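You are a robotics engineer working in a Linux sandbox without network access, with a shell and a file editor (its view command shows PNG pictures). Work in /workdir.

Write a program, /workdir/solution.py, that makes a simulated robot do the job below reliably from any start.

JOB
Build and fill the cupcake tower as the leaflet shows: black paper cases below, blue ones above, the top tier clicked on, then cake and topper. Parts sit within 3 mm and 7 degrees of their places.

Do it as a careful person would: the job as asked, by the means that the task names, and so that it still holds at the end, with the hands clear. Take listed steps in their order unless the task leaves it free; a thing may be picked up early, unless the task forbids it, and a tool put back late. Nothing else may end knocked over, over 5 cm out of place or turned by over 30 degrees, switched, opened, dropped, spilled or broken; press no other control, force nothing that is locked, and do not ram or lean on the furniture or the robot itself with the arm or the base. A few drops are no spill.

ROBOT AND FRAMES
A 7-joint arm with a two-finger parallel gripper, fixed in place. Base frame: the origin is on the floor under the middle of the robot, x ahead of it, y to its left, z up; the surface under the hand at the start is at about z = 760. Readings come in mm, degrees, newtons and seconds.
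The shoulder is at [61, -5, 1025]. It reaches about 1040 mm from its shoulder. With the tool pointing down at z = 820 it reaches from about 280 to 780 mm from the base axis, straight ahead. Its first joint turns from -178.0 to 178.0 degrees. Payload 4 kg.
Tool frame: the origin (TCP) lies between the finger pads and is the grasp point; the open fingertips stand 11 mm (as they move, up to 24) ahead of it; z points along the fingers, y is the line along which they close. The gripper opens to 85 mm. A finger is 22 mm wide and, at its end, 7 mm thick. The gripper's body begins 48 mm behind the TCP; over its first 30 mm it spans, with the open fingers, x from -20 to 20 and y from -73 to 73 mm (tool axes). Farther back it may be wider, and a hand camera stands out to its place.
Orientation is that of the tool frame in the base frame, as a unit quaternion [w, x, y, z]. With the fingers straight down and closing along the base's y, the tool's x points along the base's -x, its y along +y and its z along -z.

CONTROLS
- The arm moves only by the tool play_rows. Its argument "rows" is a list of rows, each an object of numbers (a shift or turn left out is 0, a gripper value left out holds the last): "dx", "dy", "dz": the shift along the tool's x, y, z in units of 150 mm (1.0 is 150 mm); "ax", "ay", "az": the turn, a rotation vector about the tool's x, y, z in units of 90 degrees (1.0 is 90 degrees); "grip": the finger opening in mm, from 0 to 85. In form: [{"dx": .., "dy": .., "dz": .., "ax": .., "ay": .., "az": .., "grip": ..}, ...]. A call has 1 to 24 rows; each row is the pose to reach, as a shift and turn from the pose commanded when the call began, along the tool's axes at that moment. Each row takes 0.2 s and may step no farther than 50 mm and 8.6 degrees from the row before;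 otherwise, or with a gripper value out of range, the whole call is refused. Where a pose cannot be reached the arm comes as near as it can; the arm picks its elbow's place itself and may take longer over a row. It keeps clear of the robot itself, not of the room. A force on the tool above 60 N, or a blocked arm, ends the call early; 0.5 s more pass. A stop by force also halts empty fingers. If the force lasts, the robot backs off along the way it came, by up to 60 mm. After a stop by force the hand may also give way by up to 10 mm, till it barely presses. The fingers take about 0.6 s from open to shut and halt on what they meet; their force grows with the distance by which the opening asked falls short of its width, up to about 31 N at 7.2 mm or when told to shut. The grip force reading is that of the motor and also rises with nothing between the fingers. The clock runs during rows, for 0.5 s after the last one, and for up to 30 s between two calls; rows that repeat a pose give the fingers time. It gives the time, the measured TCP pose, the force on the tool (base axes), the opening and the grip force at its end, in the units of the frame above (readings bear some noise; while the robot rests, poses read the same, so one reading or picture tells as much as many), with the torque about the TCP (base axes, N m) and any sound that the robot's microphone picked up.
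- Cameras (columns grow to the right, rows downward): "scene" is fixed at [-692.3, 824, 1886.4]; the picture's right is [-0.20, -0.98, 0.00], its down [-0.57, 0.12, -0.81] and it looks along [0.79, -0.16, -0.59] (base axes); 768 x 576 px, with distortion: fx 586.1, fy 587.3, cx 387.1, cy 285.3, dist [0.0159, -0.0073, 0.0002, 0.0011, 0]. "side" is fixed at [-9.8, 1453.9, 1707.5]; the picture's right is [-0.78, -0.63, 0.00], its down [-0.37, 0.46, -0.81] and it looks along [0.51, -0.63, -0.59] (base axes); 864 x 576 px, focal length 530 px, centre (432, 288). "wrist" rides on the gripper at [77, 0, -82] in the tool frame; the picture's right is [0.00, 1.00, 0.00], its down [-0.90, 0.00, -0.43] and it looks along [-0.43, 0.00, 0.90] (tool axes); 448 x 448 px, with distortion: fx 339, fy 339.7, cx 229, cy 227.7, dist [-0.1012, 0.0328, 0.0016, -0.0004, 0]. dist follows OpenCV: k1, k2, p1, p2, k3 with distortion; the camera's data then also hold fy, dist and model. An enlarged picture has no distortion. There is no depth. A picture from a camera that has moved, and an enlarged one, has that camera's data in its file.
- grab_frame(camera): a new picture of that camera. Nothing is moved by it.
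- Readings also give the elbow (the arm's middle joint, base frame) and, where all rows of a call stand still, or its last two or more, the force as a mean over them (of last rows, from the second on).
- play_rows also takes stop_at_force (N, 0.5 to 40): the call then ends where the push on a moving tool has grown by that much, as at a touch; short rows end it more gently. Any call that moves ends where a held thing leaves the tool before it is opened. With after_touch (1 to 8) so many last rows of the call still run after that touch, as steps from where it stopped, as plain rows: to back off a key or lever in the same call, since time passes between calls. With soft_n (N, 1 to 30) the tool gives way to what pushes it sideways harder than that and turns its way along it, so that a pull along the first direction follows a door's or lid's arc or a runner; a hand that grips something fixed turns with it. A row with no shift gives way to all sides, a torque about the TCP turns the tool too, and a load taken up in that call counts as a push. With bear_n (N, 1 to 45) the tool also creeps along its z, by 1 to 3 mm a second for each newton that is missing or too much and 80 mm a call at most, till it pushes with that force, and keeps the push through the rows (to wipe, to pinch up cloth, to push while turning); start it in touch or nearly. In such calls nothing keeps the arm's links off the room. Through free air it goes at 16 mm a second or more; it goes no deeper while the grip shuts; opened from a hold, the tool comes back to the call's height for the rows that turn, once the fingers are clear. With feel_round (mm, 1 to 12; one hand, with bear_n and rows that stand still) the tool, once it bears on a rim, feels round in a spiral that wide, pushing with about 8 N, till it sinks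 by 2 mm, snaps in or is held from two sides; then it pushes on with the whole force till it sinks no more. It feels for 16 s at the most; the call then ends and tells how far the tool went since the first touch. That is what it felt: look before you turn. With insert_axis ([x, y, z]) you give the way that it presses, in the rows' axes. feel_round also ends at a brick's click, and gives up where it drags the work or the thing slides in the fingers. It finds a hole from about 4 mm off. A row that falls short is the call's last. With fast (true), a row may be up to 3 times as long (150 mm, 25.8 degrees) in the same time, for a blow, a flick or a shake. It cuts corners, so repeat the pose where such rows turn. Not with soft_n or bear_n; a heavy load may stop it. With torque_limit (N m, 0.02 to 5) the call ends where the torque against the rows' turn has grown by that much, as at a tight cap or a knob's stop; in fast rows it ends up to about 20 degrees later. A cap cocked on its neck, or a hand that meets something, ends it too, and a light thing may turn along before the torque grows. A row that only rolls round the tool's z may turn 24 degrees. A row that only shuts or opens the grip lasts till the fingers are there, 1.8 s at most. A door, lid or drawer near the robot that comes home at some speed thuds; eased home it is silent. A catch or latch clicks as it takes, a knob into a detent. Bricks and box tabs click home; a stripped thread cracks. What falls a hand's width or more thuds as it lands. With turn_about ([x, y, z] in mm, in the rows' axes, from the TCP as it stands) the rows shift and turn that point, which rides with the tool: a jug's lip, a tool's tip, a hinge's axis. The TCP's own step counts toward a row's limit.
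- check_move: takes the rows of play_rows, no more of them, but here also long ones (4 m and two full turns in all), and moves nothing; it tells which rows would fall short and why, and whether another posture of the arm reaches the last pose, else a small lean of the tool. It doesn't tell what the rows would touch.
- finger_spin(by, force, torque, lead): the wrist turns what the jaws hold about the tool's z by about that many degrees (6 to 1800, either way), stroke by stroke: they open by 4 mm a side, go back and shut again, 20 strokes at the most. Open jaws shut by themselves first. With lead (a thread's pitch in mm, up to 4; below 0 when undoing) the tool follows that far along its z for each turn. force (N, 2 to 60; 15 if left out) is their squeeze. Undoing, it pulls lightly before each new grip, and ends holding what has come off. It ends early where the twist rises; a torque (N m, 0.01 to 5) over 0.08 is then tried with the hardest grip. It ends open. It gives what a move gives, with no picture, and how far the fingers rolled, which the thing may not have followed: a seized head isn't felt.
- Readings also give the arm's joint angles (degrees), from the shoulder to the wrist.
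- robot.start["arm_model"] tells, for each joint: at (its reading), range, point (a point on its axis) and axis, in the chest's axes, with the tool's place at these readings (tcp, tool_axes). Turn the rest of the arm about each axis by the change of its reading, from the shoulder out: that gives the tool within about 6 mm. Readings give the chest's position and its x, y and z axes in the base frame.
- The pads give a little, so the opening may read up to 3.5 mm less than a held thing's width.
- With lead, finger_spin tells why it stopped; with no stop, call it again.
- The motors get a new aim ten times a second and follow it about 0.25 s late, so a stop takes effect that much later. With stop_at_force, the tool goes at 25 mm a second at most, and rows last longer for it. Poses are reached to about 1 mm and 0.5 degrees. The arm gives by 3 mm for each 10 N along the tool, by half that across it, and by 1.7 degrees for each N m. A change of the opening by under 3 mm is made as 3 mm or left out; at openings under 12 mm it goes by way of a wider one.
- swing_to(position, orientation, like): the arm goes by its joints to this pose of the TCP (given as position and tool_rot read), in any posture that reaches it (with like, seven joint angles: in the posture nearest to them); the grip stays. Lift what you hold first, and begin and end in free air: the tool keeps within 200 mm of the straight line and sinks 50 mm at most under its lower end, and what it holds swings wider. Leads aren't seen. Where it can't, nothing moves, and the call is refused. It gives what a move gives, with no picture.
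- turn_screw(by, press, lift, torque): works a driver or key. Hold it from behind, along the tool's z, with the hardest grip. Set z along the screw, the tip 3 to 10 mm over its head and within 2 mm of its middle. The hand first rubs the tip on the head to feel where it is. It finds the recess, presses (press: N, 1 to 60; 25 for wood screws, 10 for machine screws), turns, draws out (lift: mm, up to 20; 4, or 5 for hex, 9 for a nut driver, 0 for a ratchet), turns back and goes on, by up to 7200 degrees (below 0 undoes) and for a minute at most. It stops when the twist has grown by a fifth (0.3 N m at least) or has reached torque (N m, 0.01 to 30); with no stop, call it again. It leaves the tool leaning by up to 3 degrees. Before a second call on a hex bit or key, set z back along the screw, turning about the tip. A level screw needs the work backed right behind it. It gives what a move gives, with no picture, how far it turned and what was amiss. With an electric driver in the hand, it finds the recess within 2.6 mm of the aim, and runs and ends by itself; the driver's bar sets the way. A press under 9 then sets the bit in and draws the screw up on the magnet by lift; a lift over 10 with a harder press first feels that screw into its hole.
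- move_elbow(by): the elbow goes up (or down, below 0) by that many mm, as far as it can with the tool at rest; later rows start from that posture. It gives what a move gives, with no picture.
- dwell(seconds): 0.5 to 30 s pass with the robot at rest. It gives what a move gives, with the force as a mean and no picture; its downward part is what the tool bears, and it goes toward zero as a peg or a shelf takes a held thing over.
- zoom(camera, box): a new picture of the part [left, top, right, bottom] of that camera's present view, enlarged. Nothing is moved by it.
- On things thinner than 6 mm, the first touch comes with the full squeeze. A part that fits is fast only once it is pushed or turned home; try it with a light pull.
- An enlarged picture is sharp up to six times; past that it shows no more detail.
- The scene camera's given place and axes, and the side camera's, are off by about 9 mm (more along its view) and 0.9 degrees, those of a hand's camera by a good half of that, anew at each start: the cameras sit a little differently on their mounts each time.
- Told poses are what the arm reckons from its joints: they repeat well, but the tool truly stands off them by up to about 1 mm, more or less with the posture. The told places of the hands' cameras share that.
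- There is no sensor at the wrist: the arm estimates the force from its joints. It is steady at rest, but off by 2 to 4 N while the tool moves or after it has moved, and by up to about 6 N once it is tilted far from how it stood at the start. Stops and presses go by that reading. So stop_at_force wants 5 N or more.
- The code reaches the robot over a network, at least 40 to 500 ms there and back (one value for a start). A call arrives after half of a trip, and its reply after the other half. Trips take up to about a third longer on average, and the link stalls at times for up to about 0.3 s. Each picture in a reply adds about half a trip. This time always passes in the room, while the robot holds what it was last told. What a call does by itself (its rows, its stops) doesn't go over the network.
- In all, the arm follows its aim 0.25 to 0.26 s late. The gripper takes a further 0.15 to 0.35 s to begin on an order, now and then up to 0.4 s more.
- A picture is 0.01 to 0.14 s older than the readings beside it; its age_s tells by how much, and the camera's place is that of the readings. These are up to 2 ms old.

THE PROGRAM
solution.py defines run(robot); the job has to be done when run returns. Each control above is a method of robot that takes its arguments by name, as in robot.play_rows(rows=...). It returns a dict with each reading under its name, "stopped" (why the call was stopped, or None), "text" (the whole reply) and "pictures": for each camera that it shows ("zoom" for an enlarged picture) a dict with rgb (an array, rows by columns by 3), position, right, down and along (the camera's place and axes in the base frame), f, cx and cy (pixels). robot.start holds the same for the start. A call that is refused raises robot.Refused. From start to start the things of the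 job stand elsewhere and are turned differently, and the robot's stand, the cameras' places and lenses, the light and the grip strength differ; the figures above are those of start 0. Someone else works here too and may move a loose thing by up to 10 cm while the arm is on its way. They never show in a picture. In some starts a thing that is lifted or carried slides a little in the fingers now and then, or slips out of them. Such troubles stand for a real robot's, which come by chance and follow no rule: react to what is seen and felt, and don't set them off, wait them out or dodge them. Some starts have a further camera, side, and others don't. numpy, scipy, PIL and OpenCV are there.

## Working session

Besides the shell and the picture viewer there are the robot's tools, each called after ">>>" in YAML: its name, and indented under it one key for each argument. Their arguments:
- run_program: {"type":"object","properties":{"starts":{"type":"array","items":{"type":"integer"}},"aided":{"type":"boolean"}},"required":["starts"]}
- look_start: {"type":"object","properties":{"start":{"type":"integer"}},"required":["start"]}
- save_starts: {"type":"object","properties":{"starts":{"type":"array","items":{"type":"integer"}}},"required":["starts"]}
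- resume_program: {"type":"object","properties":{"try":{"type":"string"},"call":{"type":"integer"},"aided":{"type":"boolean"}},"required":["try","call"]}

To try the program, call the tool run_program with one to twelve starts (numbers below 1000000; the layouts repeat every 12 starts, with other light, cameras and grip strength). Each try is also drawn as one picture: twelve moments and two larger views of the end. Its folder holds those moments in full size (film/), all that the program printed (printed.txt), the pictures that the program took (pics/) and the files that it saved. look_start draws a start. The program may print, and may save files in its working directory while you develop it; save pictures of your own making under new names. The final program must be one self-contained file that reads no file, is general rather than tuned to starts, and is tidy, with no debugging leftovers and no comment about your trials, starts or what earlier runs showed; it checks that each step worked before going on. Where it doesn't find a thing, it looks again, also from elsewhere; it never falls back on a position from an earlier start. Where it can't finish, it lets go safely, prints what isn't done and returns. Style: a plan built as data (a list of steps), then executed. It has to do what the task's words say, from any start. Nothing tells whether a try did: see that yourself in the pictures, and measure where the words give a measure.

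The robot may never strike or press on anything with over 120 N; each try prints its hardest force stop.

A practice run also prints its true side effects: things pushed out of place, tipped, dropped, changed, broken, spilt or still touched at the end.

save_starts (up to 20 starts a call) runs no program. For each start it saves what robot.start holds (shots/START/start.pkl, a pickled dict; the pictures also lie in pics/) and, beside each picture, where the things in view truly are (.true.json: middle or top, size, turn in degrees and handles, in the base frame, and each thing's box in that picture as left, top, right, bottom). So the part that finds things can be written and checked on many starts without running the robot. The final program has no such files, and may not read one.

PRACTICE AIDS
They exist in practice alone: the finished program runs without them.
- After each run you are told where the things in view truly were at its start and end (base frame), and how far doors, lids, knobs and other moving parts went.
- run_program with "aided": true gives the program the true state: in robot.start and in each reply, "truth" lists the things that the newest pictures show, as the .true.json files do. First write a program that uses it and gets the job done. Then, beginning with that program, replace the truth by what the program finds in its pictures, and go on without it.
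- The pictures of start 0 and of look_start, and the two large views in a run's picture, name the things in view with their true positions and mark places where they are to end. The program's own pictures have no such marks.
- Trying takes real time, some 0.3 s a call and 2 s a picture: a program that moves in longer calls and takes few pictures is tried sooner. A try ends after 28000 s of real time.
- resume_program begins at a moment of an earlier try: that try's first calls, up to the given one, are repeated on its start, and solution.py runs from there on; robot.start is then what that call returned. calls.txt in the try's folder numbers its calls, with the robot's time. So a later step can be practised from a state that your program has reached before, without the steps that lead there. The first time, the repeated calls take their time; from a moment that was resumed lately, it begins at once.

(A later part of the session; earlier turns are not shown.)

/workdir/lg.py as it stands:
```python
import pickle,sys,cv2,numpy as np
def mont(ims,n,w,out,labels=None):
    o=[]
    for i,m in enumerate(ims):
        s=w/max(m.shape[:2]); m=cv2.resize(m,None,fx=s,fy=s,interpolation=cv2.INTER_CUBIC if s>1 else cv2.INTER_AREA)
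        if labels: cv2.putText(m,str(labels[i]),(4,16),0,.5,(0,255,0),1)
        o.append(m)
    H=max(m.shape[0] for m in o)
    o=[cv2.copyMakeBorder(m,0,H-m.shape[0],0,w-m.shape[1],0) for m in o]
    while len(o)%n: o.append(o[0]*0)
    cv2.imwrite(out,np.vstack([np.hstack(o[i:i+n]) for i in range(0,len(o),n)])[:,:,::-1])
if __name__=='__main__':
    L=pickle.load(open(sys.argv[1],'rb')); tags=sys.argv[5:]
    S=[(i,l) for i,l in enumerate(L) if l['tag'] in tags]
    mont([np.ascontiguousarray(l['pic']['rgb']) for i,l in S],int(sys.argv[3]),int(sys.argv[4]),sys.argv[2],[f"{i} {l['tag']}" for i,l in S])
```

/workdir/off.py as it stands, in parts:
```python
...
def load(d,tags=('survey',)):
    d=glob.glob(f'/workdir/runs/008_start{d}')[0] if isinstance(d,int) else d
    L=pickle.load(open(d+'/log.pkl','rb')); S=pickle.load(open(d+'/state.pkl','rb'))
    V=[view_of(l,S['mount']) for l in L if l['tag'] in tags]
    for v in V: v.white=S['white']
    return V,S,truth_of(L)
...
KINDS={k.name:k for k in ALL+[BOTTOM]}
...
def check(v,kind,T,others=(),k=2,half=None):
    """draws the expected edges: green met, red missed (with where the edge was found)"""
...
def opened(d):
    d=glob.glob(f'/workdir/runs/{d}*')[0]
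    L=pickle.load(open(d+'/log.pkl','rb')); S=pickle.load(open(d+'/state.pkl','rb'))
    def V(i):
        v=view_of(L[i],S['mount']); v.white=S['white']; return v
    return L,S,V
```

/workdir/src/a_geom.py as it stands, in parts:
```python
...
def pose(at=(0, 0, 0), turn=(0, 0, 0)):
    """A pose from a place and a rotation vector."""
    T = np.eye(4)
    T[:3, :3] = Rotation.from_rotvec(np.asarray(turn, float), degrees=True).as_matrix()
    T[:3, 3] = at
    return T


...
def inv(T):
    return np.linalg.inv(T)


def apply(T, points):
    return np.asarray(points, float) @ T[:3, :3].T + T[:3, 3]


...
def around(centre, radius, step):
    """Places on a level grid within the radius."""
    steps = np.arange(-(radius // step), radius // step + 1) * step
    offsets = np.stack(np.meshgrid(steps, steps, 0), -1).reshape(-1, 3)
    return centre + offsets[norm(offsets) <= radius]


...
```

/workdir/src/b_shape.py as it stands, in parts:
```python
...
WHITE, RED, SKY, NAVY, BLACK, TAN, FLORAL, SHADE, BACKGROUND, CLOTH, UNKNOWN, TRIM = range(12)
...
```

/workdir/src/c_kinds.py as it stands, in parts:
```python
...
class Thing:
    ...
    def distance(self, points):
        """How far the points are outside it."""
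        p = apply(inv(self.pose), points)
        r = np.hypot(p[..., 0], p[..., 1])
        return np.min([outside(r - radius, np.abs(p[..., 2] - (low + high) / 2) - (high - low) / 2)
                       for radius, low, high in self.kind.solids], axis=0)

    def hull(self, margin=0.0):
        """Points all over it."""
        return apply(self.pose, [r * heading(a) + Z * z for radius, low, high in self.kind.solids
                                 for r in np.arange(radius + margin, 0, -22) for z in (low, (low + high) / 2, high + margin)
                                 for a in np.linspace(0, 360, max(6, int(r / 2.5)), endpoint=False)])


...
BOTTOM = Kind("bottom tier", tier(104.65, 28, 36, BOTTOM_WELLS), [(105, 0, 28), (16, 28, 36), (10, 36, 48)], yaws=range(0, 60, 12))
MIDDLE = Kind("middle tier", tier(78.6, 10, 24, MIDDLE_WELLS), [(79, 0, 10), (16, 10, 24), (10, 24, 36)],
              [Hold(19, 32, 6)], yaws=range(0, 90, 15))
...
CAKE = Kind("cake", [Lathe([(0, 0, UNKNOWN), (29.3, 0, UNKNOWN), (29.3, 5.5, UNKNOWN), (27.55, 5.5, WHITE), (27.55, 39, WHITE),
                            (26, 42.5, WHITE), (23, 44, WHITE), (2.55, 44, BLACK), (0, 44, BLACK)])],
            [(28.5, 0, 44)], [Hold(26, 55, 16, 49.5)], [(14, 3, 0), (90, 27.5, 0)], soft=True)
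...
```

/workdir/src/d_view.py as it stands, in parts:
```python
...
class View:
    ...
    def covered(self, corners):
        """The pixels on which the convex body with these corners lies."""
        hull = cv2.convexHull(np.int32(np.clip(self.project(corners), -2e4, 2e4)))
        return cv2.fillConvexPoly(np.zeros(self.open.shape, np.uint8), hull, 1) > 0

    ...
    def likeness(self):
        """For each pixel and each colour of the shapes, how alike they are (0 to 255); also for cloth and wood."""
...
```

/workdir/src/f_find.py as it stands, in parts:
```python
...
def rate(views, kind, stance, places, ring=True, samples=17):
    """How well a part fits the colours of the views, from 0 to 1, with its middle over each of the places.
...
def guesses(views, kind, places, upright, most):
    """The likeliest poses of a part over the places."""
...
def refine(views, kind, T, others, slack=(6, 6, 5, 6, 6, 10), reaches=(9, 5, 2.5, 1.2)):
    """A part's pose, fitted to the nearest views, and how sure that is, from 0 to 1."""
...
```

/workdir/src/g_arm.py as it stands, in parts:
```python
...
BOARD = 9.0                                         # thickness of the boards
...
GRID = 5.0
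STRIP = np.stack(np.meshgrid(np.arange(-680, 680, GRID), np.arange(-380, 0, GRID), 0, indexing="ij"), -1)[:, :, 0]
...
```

```bash
cd /workdir; cat src/i_build.py
```

```text
# ---------------------------------------------------------------- the plan

@dataclass
class Joint:
    depth: float        # how far the part sinks in
    turns: int          # in how many turns about its axis the part is right; 0: in any
    lean: float         # how far the hand may lean from the part's axis
    keyed: bool = False
    click: bool = False


WELL = Joint(WELL_DEPTH, 1, 35)
SQUARE = Joint(PEG_HEIGHT, 4, 20, keyed=True)
SNAP = Joint(9, 0, 20, click=True)
DOWEL = Joint(20, 0, 35)
HOLE = Joint(20, 2, 90)
TABLE = Joint(0, 0, 120)


@dataclass(eq=False)
class Step:
    """Puts a part of a kind on the part of an earlier step, at a seat in that part's frame."""
    kind: Kind
    on: "Step" = None
    seat: np.ndarray = None
    joint: Joint = None
    thing: Thing = None     # the part, once it is seen to sit right


def make_plan():
    """The leaflet's steps, in its order. The bottom tier stays where it stands."""
    bottom = Step(BOTTOM)
    red = Step(RED_PILLAR, bottom, Z * 36, SQUARE)
    lower = [Step(CHOCOLATE, bottom, well + Z * (28 - WELL_DEPTH), WELL) for well in BOTTOM_WELLS]
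    middle = Step(MIDDLE, red, Z * 62, SQUARE)
    blue = Step(BLUE_PILLAR, middle, Z * 24, SQUARE)
    upper = [Step(VANILLA, middle, well + Z * (10 - WELL_DEPTH), WELL) for well in MIDDLE_WELLS]
    top = Step(TOP, blue, Z * 62, SNAP)
    cake = Step(CAKE, top, Z * 20, DOWEL)
    topper = Step(TOPPER, cake, Z * 24, HOLE)
    return [bottom, red, *lower, middle, blue, *upper, top, cake, topper]


# ---------------------------------------------------------------- handling

HOVER = 75.0
PITCHES = (0, 10, 18, 26, 35, 45, 55, 65, 78, 90, 100, 110, 120)
BEST_MERIT = 22.0


def backed(T, distance):
    """The tool drawn back along its fingers."""
    return T @ pose(-Z * distance)


def grasps(thing, most_lean):
    """The ways to take a thing: (hold, how awkward, the tool's pose in the thing's frame)."""
    up = thing.pose[2, :3]
    for rank, hold in enumerate(thing.kind.holds):
        for side in hold.sides or bearing(up) * (tilt_of(thing.pose) > 4) + np.arange(0, 360, 15):
            for pitch in sorted({sign * p for p in PITCHES if p <= most_lean for sign in (1, -1)}):
                for dip in {hold.dip, min(hold.dip, 6) if pitch else hold.dip}:
                    grasp = pose(Z * hold.height, Z * side) @ pose(turn=Y * pitch) @ backed(DOWN, tip_reach(hold.width) - dip)
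                    if up @ grasp[:3, 2] < -.5:
                        yield hold, .35 * abs(pitch) + 3 * (dip < hold.dip) + 25 * rank, grasp


class Hand:
    """Takes parts, and puts them down."""

    def __init__(self, arm, eyes, room):
        self.arm, self.eyes, self.room = arm, eyes, room
        self.hold, self.origin = None, None

    def merit(self, poses, opening, ignore=()):
        """How well the open hand can come to each pose and go again; minus infinity where it can't."""
        poses, merit = np.asarray(poses), np.full(len(poses), -np.inf)
        ease = np.minimum(self.arm.ease(poses), self.arm.ease(backed(poses, HOVER)))
        able = ease > 0
        if able.any():
            gap = np.min([self.room.clearance(backed(poses[able], d), hand_balls(opening), ignore) for d in (0, 22, 45)], axis=0)
            merit[able] = np.where(gap > .8, BEST_MERIT * (.6 * np.minimum(gap / 9, 1) + .4 * np.minimum(ease[able] / 22, 1)), -np.inf)
        return merit

    def turning(self, poses):
        """What it costs to turn the hand to each pose."""
        return .01 * np.abs(wrap(np.array([lean_and_yaw(T)[1] for T in poses]) - lean_and_yaw(self.arm.pose)[1]))

    def choose_grasp(self, thing, seats, joint):
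        """The best way to take the thing that also lets it be put on one of the seats: (merit, hold, grasp)."""
        ways, rated = list(grasps(thing, joint.lean)), []
        for hold in thing.kind.holds:
            own = [way for way in ways if way[0] is hold]
            if own and seats:
                poses = thing.pose @ np.array([grasp for *_, grasp in own])
                merits = self.merit(poses, hold.width + 20, [thing] * (thing.kind is TOPPER)) - self.turning(poses)
                rated += [(merit - cost, hold, grasp) for merit, (_, cost, grasp) in zip(merits, own)]
        best = (-np.inf, None, None)
        for merit, hold, grasp in sorted(rated, key=lambda entry: -entry[0]):
            if merit + BEST_MERIT <= best[0] + 1:
                break
            total = merit + self.merit(np.array(seats) @ grasp, hold.width + 12, [thing]).max()
            if total > best[0]:
                best = (total, hold, grasp)
        return best

    def stands_flat(self, thing):
        """Whether the thing stands upright on the cloth or a board; if so, its pose is set to that."""
        height = thing.pose[2, 3] - self.room.level
        support = 0 if height < BOARD / 2 else BOARD
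        flat = tilt_of(thing.pose) < 6 and abs(height - support) < 3.5 and thing.kind is not TOPPER
        if flat:
            thing.pose = raised(aligned(thing.pose, Z), support - height)
        return flat

    def approach(self, thing, seats, joint):
        """Brings the open hand over the thing and measures it from there; gives the pose in which to take it."""
        arm, eyes, name = self.arm, self.eyes, thing.kind.name
        checked = not self.stands_flat(thing) and eyes.inspect(thing)
        for _ in range(4):
            _, self.hold, grasp = self.choose_grasp(thing, seats, joint)
            if grasp is None:
                raise Trouble(f"the {name} can't be reached")
            hover = backed(thing.pose @ grasp, HOVER)
            arm.travel(hover)
            arm.grip(self.hold.width + 20)
            TAG[0] = 'hover'
            views = [eyes.view(thing)]
            if eyes.measure(thing, views, (4, 4, .7, 1, 1, 5) if self.stands_flat(thing) else (2, 2, 1, 1.5, 1.5, 2)) or checked:
                goal = thing.pose @ grasp
                if norm(backed(goal, HOVER)[:3, 3] - hover[:3, 3]) < 9 and self.merit([goal], arm.opening, [thing])[0] > -np.inf:
                    return goal
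            else:
                checked = eyes.inspect(thing, views)
                if not checked:
                    break
        raise Trouble(f"the {name} is no longer where it was")

    def pick(self, thing, seats, joint):
        arm, name = self.arm, thing.kind.name
        goal = self.approach(thing, seats, joint)
        arm.slide(backed(goal, 55))
        if not arm.feel(goal, 7):
            arm.slide(backed(goal, HOVER))
            raise Trouble(f"the fingers met something on their way to the {name}")
        self.close(thing.kind)
        held = inv(arm.pose) @ thing.pose
        arm.load, self.origin = Thing(thing.kind, pose(-Y * apply(held, Z * self.hold.height)[1]) @ held), thing.pose
        self.room.things.remove(thing)
        stopped = self.holds() and arm.slide(raised(arm.command, 28), step=7)
        if stopped or not self.holds():
            raise Trouble(f"the {name} didn't come up with the fingers")

    def close(self, kind):
        """Shuts the fingers. On a soft part they can lose their hold before they settle, so the hand stays till they have."""
        for _ in range(6):
            if not self.arm.play([self.arm.command] * (20 if kind.soft else 4), self.hold.squeeze):
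                break

    def holds(self):
        """Whether the fingers' readings allow for the part being there; a soft one is held too lightly to be felt."""
        felt = self.arm.reply["grip_force"] > 1 or self.arm.load.kind.soft
        return felt and abs(self.arm.opening - self.hold.width) < 7.5

    def sees_load(self):
        """Measures how the held part sits in the fingers; gives the view, if it is there."""
        squash = min((self.arm.opening + 1) / self.hold.width, 1) if self.arm.load.kind.soft else 1
        TAG[0] = 'load'
        return self.holds() and self.eyes.measure_load(squash)

    def look_at_load(self):
        arm, kind = self.arm, self.arm.load.kind
        views = self.sees_load()
        if not views:
            raise Trouble(f"the {kind.name} has slipped")
        if kind is RED_PILLAR:
            yaws = np.arange(0, 90, 1.5)
            scores = peg_scores(views, arm.pose @ arm.load.pose @ pose(Z * 62.2), yaws)
            P('peg yaw', wrap(yaws[gaussian_filter1d(scores, 2, mode="wrap").argmax()], 90))
            arm.load.pose = arm.load.pose @ spin(wrap(yaws[gaussian_filter1d(scores, 2, mode="wrap").argmax()], 90))

    def carry(self, seats, joint):
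        """Carries the held part over the best of the seats; gives that seat's number."""
        arm = self.arm
        goals = np.array(seats) @ inv(arm.load.pose)
        merit = self.merit(goals, self.hold.width + 12) - self.turning(goals)
        for i in np.argsort(-merit)[:8]:
            if merit[i] > -np.inf and arm.route(raised(goals[i], joint.depth + 25)) is not None:
                arm.travel(raised(goals[i], joint.depth + 25))
                return i
        raise Trouble(f"the {arm.load.kind.name} can't be brought to its place")

    def hover(self, seats, joint):
        """Carries the held part over a seat, and again if it turns out to sit askew; gives that seat's number."""
        for _ in range(3):
            number, before = self.carry(seats, joint), self.arm.load.pose
            self.look_at_load()
            if norm(turn_of(inv(before) @ self.arm.load.pose)) < 6:
                break
        return number

    def short_of(self, seat):
        """How far the held part is above the seat."""
        return (self.arm.pose @ self.arm.load.pose)[2, 3] - seat[2, 3]

    def lower(self, seat, joint):
        goal = seat @ inv(self.arm.load.pose)
        if self.short_of(seat) > joint.depth + 5:
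            self.arm.feel(raised(goal, joint.depth + 4), 8)
        self.arm.feel(raised(goal, -1), 6)
        P('short', self.short_of(seat))

    def press(self, poses, force):
        self.arm.play(poses, bear_n=force, insert_axis=(self.arm.command[:3, :3].T @ -Z).tolist())

    def turned_on(self, seat, angle):
        """The tool's pose, at its present height, with the held part turned so far from the seat."""
        goal = seat @ spin(angle) @ inv(self.arm.load.pose)
        return raised(goal, self.arm.command[2, 3] - goal[2, 3])

    def twist_in(self, seat, joint):
        """Turns the held part on a square peg, under a light push, until it drops; gives how far it was turned."""
        way = max((1, -1), key=lambda way: self.arm.ease([self.turned_on(seat, way * a) for a in (35, 70, 105)]).min())
        for angle in way * np.arange(8, 105, 8):
            self.press([self.turned_on(seat, angle - way * rest) for rest in (6, 4, 2, 0, 0)], 5)
            P('twist', angle, self.short_of(seat))
            if self.short_of(seat) < joint.depth - 2:
                self.lower(seat @ spin(angle), joint)
                if self.short_of(seat) < 3:
                    break
        return angle

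    def click_home(self):
        for force in (30, 42):
            self.press([self.arm.command] * 10, force)
            if "snap" in self.arm.reply["text"] or "click" in self.arm.reply["text"]:
                break

    def release(self, seat):
        """Lets go of the held part and draws back; gives it as a thing in the room."""
        arm = self.arm
        thing = Thing(arm.load.kind, seat)
        arm.grip(self.hold.width + 12)
        arm.load = None
        self.room.things.append(thing)
        arm.slide(backed(arm.command, HOVER))
        return thing

    def parking(self, thing):
        """Places on the bare cloth where the thing could be left for a moment."""
        room, size = self.room, thing.kind.size
        spots = apply(room.table, STRIP[room.cloth > size + 6])
        free = np.min([other.distance(spots + Z * 15) for other in room.things if other is not thing], axis=0)
        worth = np.minimum(free - size, 45) - .1 * np.abs(norm(spots - self.arm.shoulder) - 580)
        spots, chosen = spots[free > size + 10][np.argsort(-worth[free > size + 10])], []
        while len(spots) and len(chosen) < 4:
            chosen.append(pose(spots[0]))
            spots = spots[norm(spots - spots[0]) > 70]
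        return chosen

    def make_ready(self, thing, seats, joint):
        """Sets down a thing that can't go straight to its seat: upright, or else lying a handier way round."""
        spots = self.parking(thing)
        upright = [spot @ spin(yaw) for spot in spots for yaw in range(0, 360, 15) if thing.kind is not TOPPER]
        rests = upright
        if self.choose_grasp(thing, upright, TABLE)[2] is None:
            self.room.things.remove(thing)
            lying = [Thing(thing.kind, spot @ way @ spin(bearing(way[2]) - bearing(thing.pose[2])))
                     for spot in spots[:2] for way in stances(thing.kind, False)[::2] if tilt_of(way) > 45]
            merits = [self.choose_grasp(other, upright[:24] or seats, TABLE if upright else joint)[0] for other in lying]
            rests = [other.pose for other, merit in zip(lying, merits) if merit > max(merits) - 8]
            self.room.things.append(thing)
        self.pick(thing, rests, TABLE)
        rest = rests[self.hover(rests, TABLE)]
        self.lower(rest, TABLE)
        self.release(rest)

    def let_go(self):
        """Empties the hand: a part that is still held is put back where it was taken from."""
        arm = self.arm
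        if arm.load is None:
            return
        if self.sees_load() or self.holds() and not arm.load.kind.soft:
            try:
                self.carry([self.origin], TABLE)
                self.lower(self.origin, TABLE)
            except Trouble:
                arm.feel(raised(arm.command, -self.short_of(pose(Z * self.room.level))), 6)
        self.room.things.remove(self.release(self.origin))


# ---------------------------------------------------------------- building

ATTEMPTS = 6
SHIFT_ALLOWED, TURN_ALLOWED = 3.0, 7.0
PLAY = 3.0      # how far a part can turn on a square peg, either way


class Builder:
    """Carries out the steps of a plan."""

    def __init__(self, robot, plan):
        self.robot, self.plan, self.room = robot, plan, Room()
        self.arm = Arm(robot, self.room)
        self.eyes = Eyes(robot, self.arm, self.room)
        self.hand = Hand(self.arm, self.eyes, self.room)

    def survey(self):
        TAG[0] = 'survey'
        self.eyes.survey([step.kind for step in self.plan if step.thing is None])

    def take_stock(self):
        """Finds the bottom tier, and then the other parts."""
        self.room.things = []
        TAG[0] = 'cal'
        self.plan[0].thing = self.eyes.find_table()
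        self.room.things = [self.plan[0].thing]
        self.survey()

    def seats(self, step):
        """The poses in which the step's part is right. The bottom tier sets the turn of all parts."""
        seat = placed(self.plan[0].thing.pose, apply(aligned(step.on.thing.pose, Z), step.seat))
        count = step.joint.turns or 24
        return [aligned(seat, Z) @ spin(360 * k / count) for k in range(count)]

    def gauge(self):
        """The highest part of the tower that shows well where the tower stands."""
        return [step.thing for step in self.plan if step.thing and step.kind in (BOTTOM, MIDDLE, TOP, CAKE)][-1]

    def measure_tower(self, views, slack=2.0):
        gauge = self.gauge()
        before = gauge.pose[:3, 3]
        reaches = [reach for reach in (16, 8, 4, 2, 1, 1) if reach <= 2 * slack]
        seen = self.eyes.measure(gauge, views, (slack, slack, .5, .3, .3, slack), reaches)
        for thing in self.room.things:
            if thing.seated and thing is not gauge:
                thing.pose = pose(gauge.pose[:3, 3] - before) @ thing.pose
        return seen

    def fetch(self, step):
        """Takes up a part for the step, setting it down on the way if the hand needs another grip."""
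        seats = self.seats(step)
        for _ in range(4):
            things = [thing for thing in self.room.things if thing.kind is step.kind and not thing.seated]
            things = [thing for thing in things if norm(thing.pose[:3, 3] - seats[0][:3, 3]) < 30] or things
            if not things:
                raise Trouble(f"no {step.kind.name} is to be seen")
            merits = [self.hand.choose_grasp(thing, seats, step.joint)[0] for thing in things]
            P('merits', np.round(merits, 1))
            if max(merits) > -np.inf:
                return self.hand.pick(things[np.argmax(merits)], seats, step.joint)
            self.hand.make_ready(min(things, key=lambda thing: tilt_of(thing.pose)), seats, step.joint)
        raise Trouble(f"the {step.kind.name} can't be taken so that it would go on")

    def even_out(self, seat, angle):
        """After a twist, turns back the tier that was dragged along, and leaves the held part in the middle of its play."""
        gauge, way = self.gauge(), np.sign(angle)
        TAG[0] = 'base'
        self.measure_tower([self.eyes.view()], 4)
        dragged = max(way * wrap(bearing(gauge.pose[:3, 0]) - bearing(self.plan[0].thing.pose[:3, 0]), 90), 0)
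        P('dragged', dragged)
        turns = [*np.linspace(0, -dragged, 5), -dragged, *np.linspace(-dragged, PLAY - dragged, 3)]
        self.arm.play([self.hand.turned_on(seat, angle + way * turn) for turn in turns])
        gauge.pose = gauge.pose @ spin(-way * dragged)

    def insert(self, step, wary):
        """Puts the held part into its joint; gives the seat."""
        hand, joint = self.hand, step.joint
        for _ in range(4):
            number = hand.hover(self.seats(step), joint)
            TAG[0] = 'base'
            if not self.measure_tower([self.eyes.view()]) and wary:
                raise Trouble("the tower isn't where it was")
            seat = self.seats(step)[number]
            hand.lower(seat, joint)
            if joint.keyed and hand.short_of(seat) > 3:
                angle = hand.twist_in(seat, joint)
                if hand.short_of(seat) < 3:
                    self.even_out(seat, angle)
            if joint.click and hand.short_of(seat) < joint.depth - 1.5:
                hand.click_home()
            if hand.hold.squeeze:
                hand.look_at_load()
            if hand.short_of(seat) < 4:
                return seat
        raise Trouble(f"the {step.kind.name} doesn't go in")

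    def put(self, step, wary):
        """Puts a part in the step's place; gives it, as it is then seen to sit."""
        self.fetch(step)
        thing = self.hand.release(self.insert(step, wary))
        TAG[0] = 'after'
        if not self.eyes.inspect(thing, [self.eyes.view(thing)]):
            self.room.things.remove(thing)
            raise Trouble(f"the {step.kind.name} didn't stay in its place")
        return thing

    def recover(self, step):
        """Empties the hand and looks at everything again; gives the step's part if that is on the tower."""
        self.hand.let_go()
        TAG[0] = 'recover'
        views = self.eyes.views_from([(self.gauge().middle, turn, 35, 380) for turn in (60, -60)])
        if not self.measure_tower(views, 8) and self.gauge().kind is BOTTOM and self.plan[1].thing is None:
            return self.take_stock()
        self.room.things = [thing for thing in self.room.things if thing.seated or thing.distance(self.seats(step)[0][:3, 3]) > 10]
        thing = Thing(step.kind, self.seats(step)[0])
        if self.eyes.inspect(thing):
            self.room.things.append(thing)
            return thing
        return self.survey()

    def judge(self, step, thing, share):
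        """Counts the step as done if the thing sits within a share of what is allowed."""
        seat = min(self.seats(step), key=lambda seat: norm(turn_of(inv(seat) @ thing.pose)))
        turn = norm(turn_of(inv(seat) @ thing.pose)) if thing.kind.shows_turn else tilt_of(thing.pose)
        P('judge', (thing.pose[:3, 3] - seat[:3, 3]).round(1), 'turn %.1f' % turn)
        if norm(thing.pose[:3, 3] - seat[:3, 3]) < share * SHIFT_ALLOWED and turn < share * TURN_ALLOWED:
            thing.pose = placed(aligned(thing.pose, Z), seat[:3, 3])
            thing.seated, step.thing = True, thing

    def carry_out(self, step):
        """Works on a step until its part is seen to sit right; gives why that failed, or None."""
        trouble = None
        for attempt in range(ATTEMPTS):
            try:
                if step.on is None:
                    return self.take_stock()
                thing = self.recover(step) if trouble else None
                self.judge(step, thing or self.put(step, attempt == 0), .8 if attempt < 2 else 1)
                trouble = None
                if step.thing:
                    return None
            except (Trouble, self.robot.Refused) as error:
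                P('TROUBLE', error)
                trouble = str(error)
        return trouble or f"the {step.kind.name} doesn't sit right"


def run(robot):
    plan = make_plan()
    builder = Builder(robot, plan)
    for number, step in enumerate(plan):
        failure = builder.carry_out(step)
        if failure:
            builder.hand.let_go()
            print(f"Stopped, as {failure}. Not done: " + ", ".join(later.kind.name for later in plan[number:]))
            return
    print("The tower is built, and each part was seen to sit right.")
```

```bash
cd /workdir; cat dev.py exp7.py off.py o28.py o29.py o4.py sl.sh resume.py build.py
```

```text
# ---- development helpers (not part of the final program)
import pickle, time as _time
_LOG=[]
def P(*a):
    with open('log.txt','a') as f: f.write(' '.join(str(x) for x in a)+'\n')
class Spy:
    """logs every call and keeps the pictures"""
    def __init__(s,robot): s._r=robot; s.start=robot.start; s.Refused=robot.Refused; s.state=robot.start; s.truth=robot.start.get('truth'); s.n=0
    def __getattr__(s,name):
        def call(**kw):
            r=getattr(s._r,name)(**kw); s.n+=1
            if r.get('truth'): s.truth=r['truth']
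            if 'position' in r:
                s.state=r
                extra=[l for l in r['text'].split('\n') if l.split(':')[0] not in ('clock','position','tool_rot','ft_force','ft_torque','opening','grip_force','joint angles','elbow','chest position','chest axes') and not l.startswith('joints allow')]
                o={k:v for k,v in kw.items() if k!='rows'}
                g=kw['rows'][-1].get('grip') if 'rows' in kw else None
                P('  #%d'%s.n,name[:4],len(kw.get('rows',[])),'g=%.1f'%g if g is not None else '',o or '',r['clock'],r['position'],'j',[int(round(x)) for x in r['joint angles']],'F',r['ft_force'],'o',r['opening'],r['grip_force'],r['stopped'] or '',extra or '')
            elif r['pictures']:
                pic=list(r['pictures'].values())[0]
                _LOG.append(dict(n=s.n,tag=TAG[0],pic=pic,state={k:v for k,v in s.state.items() if k not in('pictures','truth','arm_model')},truth=r.get('truth')))
                P('  #%d'%s.n,'pic',len(_LOG)-1,TAG[0],kw.get('box'))
            else: P('  #%d'%s.n,name,r['text'][:200])
            return r
        return call
    def save(s): pickle.dump(_LOG,open('log.pkl','wb'))
TAG=['']
def sh(T): return f'{T[:3,3].round(1)} y{bearing(T[:3,0]):.1f} t{tilt_of(T):.1f}'
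def DEBUG(what,name,T,T0,met,rt):
    D=inv(T0)@T; P(what,name[-12:],sh(T),'d',(T[:3,3]-T0[:3,3]).round(1),turn_of(T@inv(T0)).round(1),'met %.2f rate %.2f'%(met,rt))
def dump(b): pickle.dump(dict(mount=b.eyes.mount,white=b.eyes.white,table=b.room.table,cloth=b.room.cloth,things=[(t.kind.name,t.pose) for t in b.room.things]),open('state.pkl','wb'))
KINDS={k.name:k for k in (BOTTOM,MIDDLE,TOP,CAKE,RED_PILLAR,BLUE_PILLAR,TOPPER,CHOCOLATE,VANILLA)}
_SNAPS={}
def snap(b,i):
    """the builder's state before step i, for resume_program"""
    r=b.robot; th=b.room.things
    _SNAPS[i]=dict(n=r.n,mount=b.eyes.mount,white=b.eyes.white,table=b.room.table,level=b.room.level,cloth=None if b.room.cloth is None else b.room.cloth.astype(np.float16),
        things=[(t.kind.name,t.pose,t.seated) for t in th],done=[th.index(s.thing) if s.thing else None for s in b.plan],
        start={k:v for k,v in r.start.items() if k in('arm_model','chest position')},wrist={k:(v if k!='rgb' else v.shape) for k,v in b.eyes.wrist.items()})
    pickle.dump(_SNAPS,open('snaps.pkl','wb'))
def restore(robot,S):
    robot.start=dict(robot.start,**S['start']); robot.start['pictures']={'wrist':dict(S['wrist'],rgb=np.zeros(S['wrist']['rgb'],np.uint8))}; robot.n=S['n']
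    b=Builder(robot,make_plan()); b.eyes.mount,b.eyes.white=S['mount'],S['white']; b.room.table,b.room.level,b.room.cloth=S['table'],S['level'],S['cloth'].astype(float)
    b.room.things=[Thing(KINDS[n],T,s) for n,T,s in S['things']]
    for s,k in zip(b.plan,S['done']): s.thing=None if k is None else b.room.things[k]
    return b
SKIP=(); RESUME=None; LAST=99
def run(robot):
    robot=Spy(robot)
    if RESUME:
        import base64,zlib
        first,S=pickle.loads(zlib.decompress(base64.b64decode(RESUME))); b=restore(robot,S); dump(b)
    else: first,b=0,Builder(robot,make_plan())
    try:
        for i,step in enumerate(b.plan):
            if i<first or i in SKIP or i>LAST: continue
            snap(b,i); P('=== step',i,step.kind.name,'call',robot.n); f=b.carry_out(step)
            if i==0: dump(b)
            if f: b.hand.let_go(); P('FAILED',f); print('FAILED',i,f); break
        else: print('DONE')
    finally: robot.save()
import glob,os
exec(''.join(open(f).read() for f in sorted(glob.glob('/workdir/src/*.py'))))
import pickle,sys,time
TAG=['']
def P(*a): pass
def DEBUG(*a): pass
from lg import mont
NAMES={'bottom tier':BOTTOM,'middle tier':MIDDLE,'mini chocolate cupcake':CHOCOLATE,'mini vanilla cupcake':VANILLA,'red banded pillar':RED_PILLAR,'blue banded pillar':BLUE_PILLAR,'little iced cake':CAKE,'life ring topper':TOPPER}
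def tool_of(l):
    w,x,y,z=l['state']['tool_rot']; return pose(l['state']['position'],Rotation.from_quat([x,y,z,w]).as_rotvec(degrees=True))
def view_of(l,mount=np.eye(4)):
    return View(l['pic'],mount,[apply(tool_of(l),c) for c in finger_corners(l['state']['opening'])])
def truth_of(L):
    T={}
    for l in L:
        for t in l['truth'] or []: T[(t['name'],tuple(np.round(np.array(t['centre'])/20)))]=t
    return list(T.values())
def draw(view,things,m=None):
    m=view.rgb.copy() if m is None else m
    for t in things:
        for p in outline(view,t.kind.lathes,t.pose,spacing=2)[1]: m[int(p[1]+.5),int(p[0]+.5)]=(0,255,0)
    return m
def load(d,tags=('survey',)):
    d=glob.glob(f'/workdir/runs/008_start{d}')[0] if isinstance(d,int) else d
    L=pickle.load(open(d+'/log.pkl','rb')); S=pickle.load(open(d+'/state.pkl','rb'))
    V=[view_of(l,S['mount']) for l in L if l['tag'] in tags]
    for v in V: v.white=S['white']
    return V,S,truth_of(L)
ALL=[MIDDLE,TOP,CAKE,RED_PILLAR,BLUE_PILLAR,TOPPER]+[CHOCOLATE]*6+[VANILLA]*4
KINDS={k.name:k for k in ALL+[BOTTOM]}
def report(found,TT):
    o=[]
    for f in found:
        m=f.middle; k=f.kind; t=min(TT,key=lambda t:norm(m[:2]-t['centre'][:2])); d=norm(m[:2]-t['centre'][:2])
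        if k is TOP: o.append('top z%.1f t%d'%(f.pose[2,3],tilt_of(f.pose)))
        elif k.beads is not None and t['tilt']<5 and abs(wrap(bearing(f.pose[:3,0])-t['yaw'],180))>8: o.append('yaw%d'%wrap(bearing(f.pose[:3,0])-t['yaw'],180))
        elif NAMES[t['name']] is not k or d>4 or abs(tilt_of(f.pose)-t['tilt'])>7 or t['tilt']>5: o.append('%s=%s d%d t%d/%d'%(k.name[-10:],t['name'][:8],d,tilt_of(f.pose),t['tilt']))
    return o,[k.name for k in Counter(ALL)-Counter(f.kind for f in found)]
def check(v,kind,T,others=(),k=2,half=None):
    """draws the expected edges: green met, red missed (with where the edge was found)"""
    m=cv2.resize(v.rgb,None,fx=k,fy=k,interpolation=cv2.INTER_CUBIC)
    pts,px,n,st,sc=outline(v,kind.lathes,T,others,1.5)
    if len(pts):
        off,s=find_edges(v,px,n,st,sc,1.5); ok=(s>16)&(np.abs(off/sc)<.45+.6/sc)
        for p,nn,o,ss,g in zip(px,n,off,s,ok):
            a=tuple(int(x) for x in (p+.5)*k); b=tuple(int(x) for x in (p+o*nn+.5)*k)
            cv2.circle(m,a,2,(0,255,0) if g else (255,0,0) if ss>16 else (255,0,255),-1)
            if ss>16: cv2.line(m,a,b,(255,255,0),1)
    if kind.beads is not None:
        b,f,_,_,ok=match_beads(v,kind,T)
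        for p,q in zip(v.project(apply(T,b))[::8],f[::8]): cv2.circle(m,tuple(int(x) for x in (p+.5)*k),5,(0,255,0),1); cv2.circle(m,tuple(int(x) for x in (q+.5)*k),2,(0,255,255),-1)
    c=v.project(apply(T,Z*kind.height/2))*k; h=int(v.f*(half or kind.size)/norm(T[:3,3]-v.eye)*k*1.1)
    return np.ascontiguousarray(m[max(int(c[1])-h,0):int(c[1])+h,max(int(c[0])-h,0):int(c[0])+h])
def opened(d):
    d=glob.glob(f'/workdir/runs/{d}*')[0]
    L=pickle.load(open(d+'/log.pkl','rb')); S=pickle.load(open(d+'/state.pkl','rb'))
    def V(i):
        v=view_of(L[i],S['mount']); v.white=S['white']; return v
    return L,S,V
from off import *
import re
np.set_printoptions(suppress=True,linewidth=200,precision=1)
def cases(run):
    """(pic index, kind, prior in-hand pose, seated things) of each first load picture"""
    L,S,V=opened(run); d=glob.glob(f'runs/{run}*')[0]; sn=pickle.load(open(d+'/snaps.pkl','rb')); lines=open(d+'/log.txt').read().split('\n'); out=[]
    for k,l in enumerate(lines):
        if l.startswith('=== step'): step=int(l.split()[2]); name=l.split(' ',3)[3].rsplit(' call',1)[0]
        m=re.search(r'pic (\d+) load',l)
        if m and lines[k+1].startswith('load'):
            v=[float(x) for x in re.findall(r'-?\d+\.\d*',lines[k+1])]; at,yaw,t,dd,turn=np.array(v[:3]),v[3],v[4],np.array(v[5:8]),np.array(v[8:11])
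            # tilt direction from the offset of the origin
            h=pose(at)@pose(turn=Y*np.sign(at[0])*(180-t))@spin(yaw)@pose(turn=X*180)
            if 180-t<4: h=pose(at-dd)@spin(yaw-turn[2])@pose(turn=X*180)
            else: h=placed(pose(turn=-turn)@h,at-dd)
            out.append((int(m[1]),KINDS[name],h,[Thing(KINDS[n],T,s) for n,T,s in sn[step]['things'] if s]))
    return L,V,out
if __name__=='__main__':
    L,V,C=cases('024')
    for i,kind,h,th in C:
        if not kind.soft or L[i-1]['tag']!='hover': continue
        tl=tool_of(L[i]); op=L[i]['state']['opening']; o=[]; v=V(i)
        for s in (.9,.92,.94,.96,.98,1):
            sq=tl@np.diag([1,s,1,1])@h; F,met,_=fit([v],kind,sq,placed(tl,apply(tl,Z*5)),[.8, .4, 2.5, .7, 2.5, 1.5], (4, 2, 1, 1),th); G=inv(tl)@F@inv(sq)@tl@h
            o.append('%.2f(%.1f %.1f %.1f)'%(met,*(G[:3,3]-h[:3,3])[::2],turn_of(G@inv(h))[1]))
        print(i,kind.name[-10:],op,*o)
from off import *
L,S,V=opened('024'); sn=pickle.load(open('runs/024_start36/snaps.pkl','rb'))
th=[Thing(KINDS[n],T,s) for n,T,s in sn[14]['things'] if s]
T=pose([582.3,138.9,769]); ims=[]
for a in (10,158,181,199):
    views=[V(i) for i in range(a,a+8)]
    T2,met=refine(views,CAKE,T,th); print(a,'met %.2f'%met,rate(views,CAKE,T2,np.zeros((1,3))),share(views,apply(T,[Z*31]),UNKNOWN))
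    vs=sorted((view for view in views if view.shows(view.project(T[:3,3]+Z*22))), key=lambda view: norm(view.eye - T[:3,3]))[:4]
    ims+=[check(v,CAKE,T2,k=4,half=42) for v in vs]
mont(ims,6,260,'v/a.png')
from off import *
for st in map(int,sys.argv[1:]):
    V,S,TT=load(st); t0=time.time(); V=V[:8]
    pl=np.vstack([apply(S['table'],STRIP.reshape(-1,3)+Z*h) for h in (0,9)]); B=Thing(BOTTOM,S['things'][0][1])
    found=find(V,ALL,pl,[B])
    print(st,'%.0fs'%(time.time()-t0),*report(found,TT),flush=True)
    e=Eyes.__new__(Eyes); e.room=Room(760,S['table'],None,[B]+found); e.map_cloth(V); S['cloth']=e.room.cloth; S['things']=[(t.kind.name,t.pose) for t in [B]+found]
    pickle.dump(S,open(f'runs/008_start{st}/found.pkl','wb'))
#!/bin/bash
# short log: sl.sh RUN [from-step]
f=$(ls -d /workdir/runs/$1*)/log.txt
sed -n "/=== step ${2:-1} /,\$p" $f | grep -v '^  #' | grep -v '^merits' | sed -E 's/^measure /m /; s/ rate 0.00//; s/ +/ /g' | cut -c1-150
# python3 resume.py RUN STEP [extra python line]: builds a solution.py that goes on from that step; prints the call number
import sys,glob,pickle,base64,zlib,subprocess
d=glob.glob(f'/workdir/runs/{sys.argv[1]}*')[0]; i=int(sys.argv[2]); S=pickle.load(open(d+'/snaps.pkl','rb'))[i]
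open('/tmp/res.py','w').write('RESUME=%r\n'%base64.b64encode(zlib.compress(pickle.dumps((i,S))))+'\n'.join(sys.argv[3:])+'\n')
subprocess.run(['python3','/workdir/build.py','/workdir/dev.py','/workdir/exp7.py','/tmp/res.py']); print(d,'call',S['n'])
import glob,sys
s=''.join(open(f).read() for f in sorted(glob.glob('/workdir/src/*.py')))
for f in sys.argv[1:]: s+='\n\n'+open(f).read()
open('/workdir/solution.py','w').write(s.rstrip()+'\n')
```

```bash
cd /workdir; cat > o30.py <<'EOF'
from off import *
np.set_printoptions(suppress=True,linewidth=200,precision=2)
L,S,V=opened('024'); sn=pickle.load(open('runs/024_start36/snaps.pkl','rb'))
th=[Thing(KINDS[n],T,s) for n,T,s in sn[14]['things'] if s]
for a in (158,181):
    views=[V(i) for i in range(a,a+8)]
    print([L[i]['tag'] for i in range(a,a+8)])
    tiers=[t for t in th if t.kind in (BOTTOM,MIDDLE)]
    places = np.vstack([apply(S['table'], STRIP.reshape(-1, 3) + Z * z) for z in (0, BOARD)] +
                           [around(apply(tier.pose, Z * (top - 2)), radius, GRID) for tier in tiers
                            for radius, _, top in tier.kind.solids[:1]])
    for view, tier in itertools.product(views, tiers):
        view.likeness[view.covered(tier.hull()), BACKGROUND] = 255
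    for thing in th: places = places[thing.distance(places + Z * 15) > 5]
    for T in guesses(views,CAKE,places,True,12):
        r0=rate(views,CAKE,T,np.zeros((1,3)))[0]
        T2,met=refine(views,CAKE,T,th)
        print(a,T[:3,3],'%.2f'%r0,T2[:3,3],'met %.2f'%met,rate(views,CAKE,T2,np.zeros((1,3))), apply(inv(S['table']),T[:3,3]))
EOF
python3 o30.py
```

```text
['survey', 'survey', 'survey', 'survey', 'survey', 'survey', 'survey', 'survey']
158 [407.93 537.79 786.23] 0.85 [407.93 537.79 786.23] met 0.00 [0.85] [ -69.1  -114.78   25.93]
158 [432.93 517.79 786.23] 0.84 [432.93 517.79 786.23] met 0.00 [0.84] [ -37.27 -111.31   25.93]
158 [433.02 492.82 866.23] 0.73 [435.8  496.94 860.61] met 0.63 [0.72] [ -19.59 -128.95  105.93]
158 [482.93 467.79 786.23] 0.85 [482.93 467.79 786.23] met 0.00 [0.85] [  33.44 -111.47   25.93]
158 [402.93 507.79 786.23] 0.88 [402.93 507.79 786.23] met 0.00 [0.88] [ -51.48 -139.57   25.93]
158 [347.93 502.79 786.23] 0.86 [351.15 500.82 784.93] met 0.00 [0.75] [ -86.93 -181.91   25.93]
158 [462.93 507.79 786.23] 0.86 [462.93 507.79 786.23] met 0.00 [0.86] [ -8.95 -97.24  25.93]
158 [432.93 427.79 786.23] 0.78 [432.93 427.79 786.23] met 0.00 [0.78] [  26.22 -175.1    25.93]
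158 [581.28 139.14 769.3 ] 0.88 [580.9  138.61 769.68] met 0.99 [0.89] [ 335. -275.    9.]
158 [457.93 452.79 786.23] 0.85 [457.93 452.79 786.23] met 0.00 [0.85] [  26.3  -139.74   25.93]
158 [437.93 487.79 786.23] 0.72 [437.93 487.79 786.23] met 0.00 [0.72] [ -12.56 -129.05   25.93]
158 [467.93 537.79 786.23] 0.80 [467.93 537.79 786.23] met 0.00 [0.8] [-26.58 -72.45  25.93]
['survey', 'survey', 'survey', 'survey', 'survey', 'survey', 'survey', 'survey']
181 [438.02 492.82 866.23] 0.80 [438.02 492.82 866.23] met 0.00 [0.8] [ -16.05 -125.42  105.93]
181 [462.93 527.79 786.23] 0.87 [462.93 527.79 786.23] met 0.00 [0.87] [-23.06 -83.06  25.93]
181 [407.93 537.79 786.23] 0.85 [407.93 537.79 786.23] met 0.00 [0.85] [ -69.1  -114.78   25.93]
181 [491.94 559.67 760.3 ] 0.82 [491.94 559.67 760.3 ] met 0.00 [0.82] [-25. -40.   0.]
181 [487.93 467.79 786.23] 0.83 [487.93 467.79 786.23] met 0.00 [0.83] [  36.98 -107.95   25.93]
181 [477.93 552.79 786.23] 0.79 [477.93 552.79 786.23] met 0.00 [0.79] [-30.07 -54.76  25.93]
181 [432.93 517.79 786.23] 0.80 [432.93 517.79 786.23] met 0.00 [0.8] [ -37.27 -111.31   25.93]
181 [581.28 139.14 769.3 ] 0.87 [581.38 138.35 769.59] met 0.98 [0.88] [ 335. -275.    9.]
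181 [432.93 432.79 786.23] 0.77 [432.93 432.79 786.23] met 0.00 [0.77] [  22.7  -171.55   25.93]
181 [402.93 497.79 786.23] 0.85 [402.93 497.79 786.23] met 0.00 [0.85] [ -44.42 -146.65   25.93]
181 [462.93 497.79 786.23] 0.78 [462.93 497.79 786.23] met 0.00 [0.78] [  -1.9  -104.32   25.93]
181 [462.93 447.79 786.23] 0.79 [462.93 447.79 786.23] met 0.00 [0.79] [  33.38 -139.76   25.93]
```

```bash
cd /workdir; cat > o31.py <<'EOF'
from off import *
np.set_printoptions(suppress=True,linewidth=200,precision=2)
L,S,V=opened('024'); sn=pickle.load(open('runs/024_start36/snaps.pkl','rb'))
th=[Thing(KINDS[n],T,s) for n,T,s in sn[15]['things'] if s]
print([(i,L[i]['tag']) for i in range(212,226)])
T=th[-1].pose@pose(Z*20); print(th[-1].kind.name,T[:3,3])
mont([check(V(i),CAKE,T,th,k=2,half=45) for i in (218,220,221)]+[V(i).rgb for i in (218,220,221)],3,440,'v/a.png')
EOF
python3 o31.py
```

```text
[(212, 'survey'), (213, 'survey'), (214, 'survey'), (215, 'hover'), (216, 'load'), (217, 'base'), (218, 'load'), (219, 'load'), (220, 'recover'), (221, 'recover'), (222, 'survey'), (223, 'survey'), (224, 'survey'), (225, 'survey')]
top tier [422.92 472.74 964.18]
```

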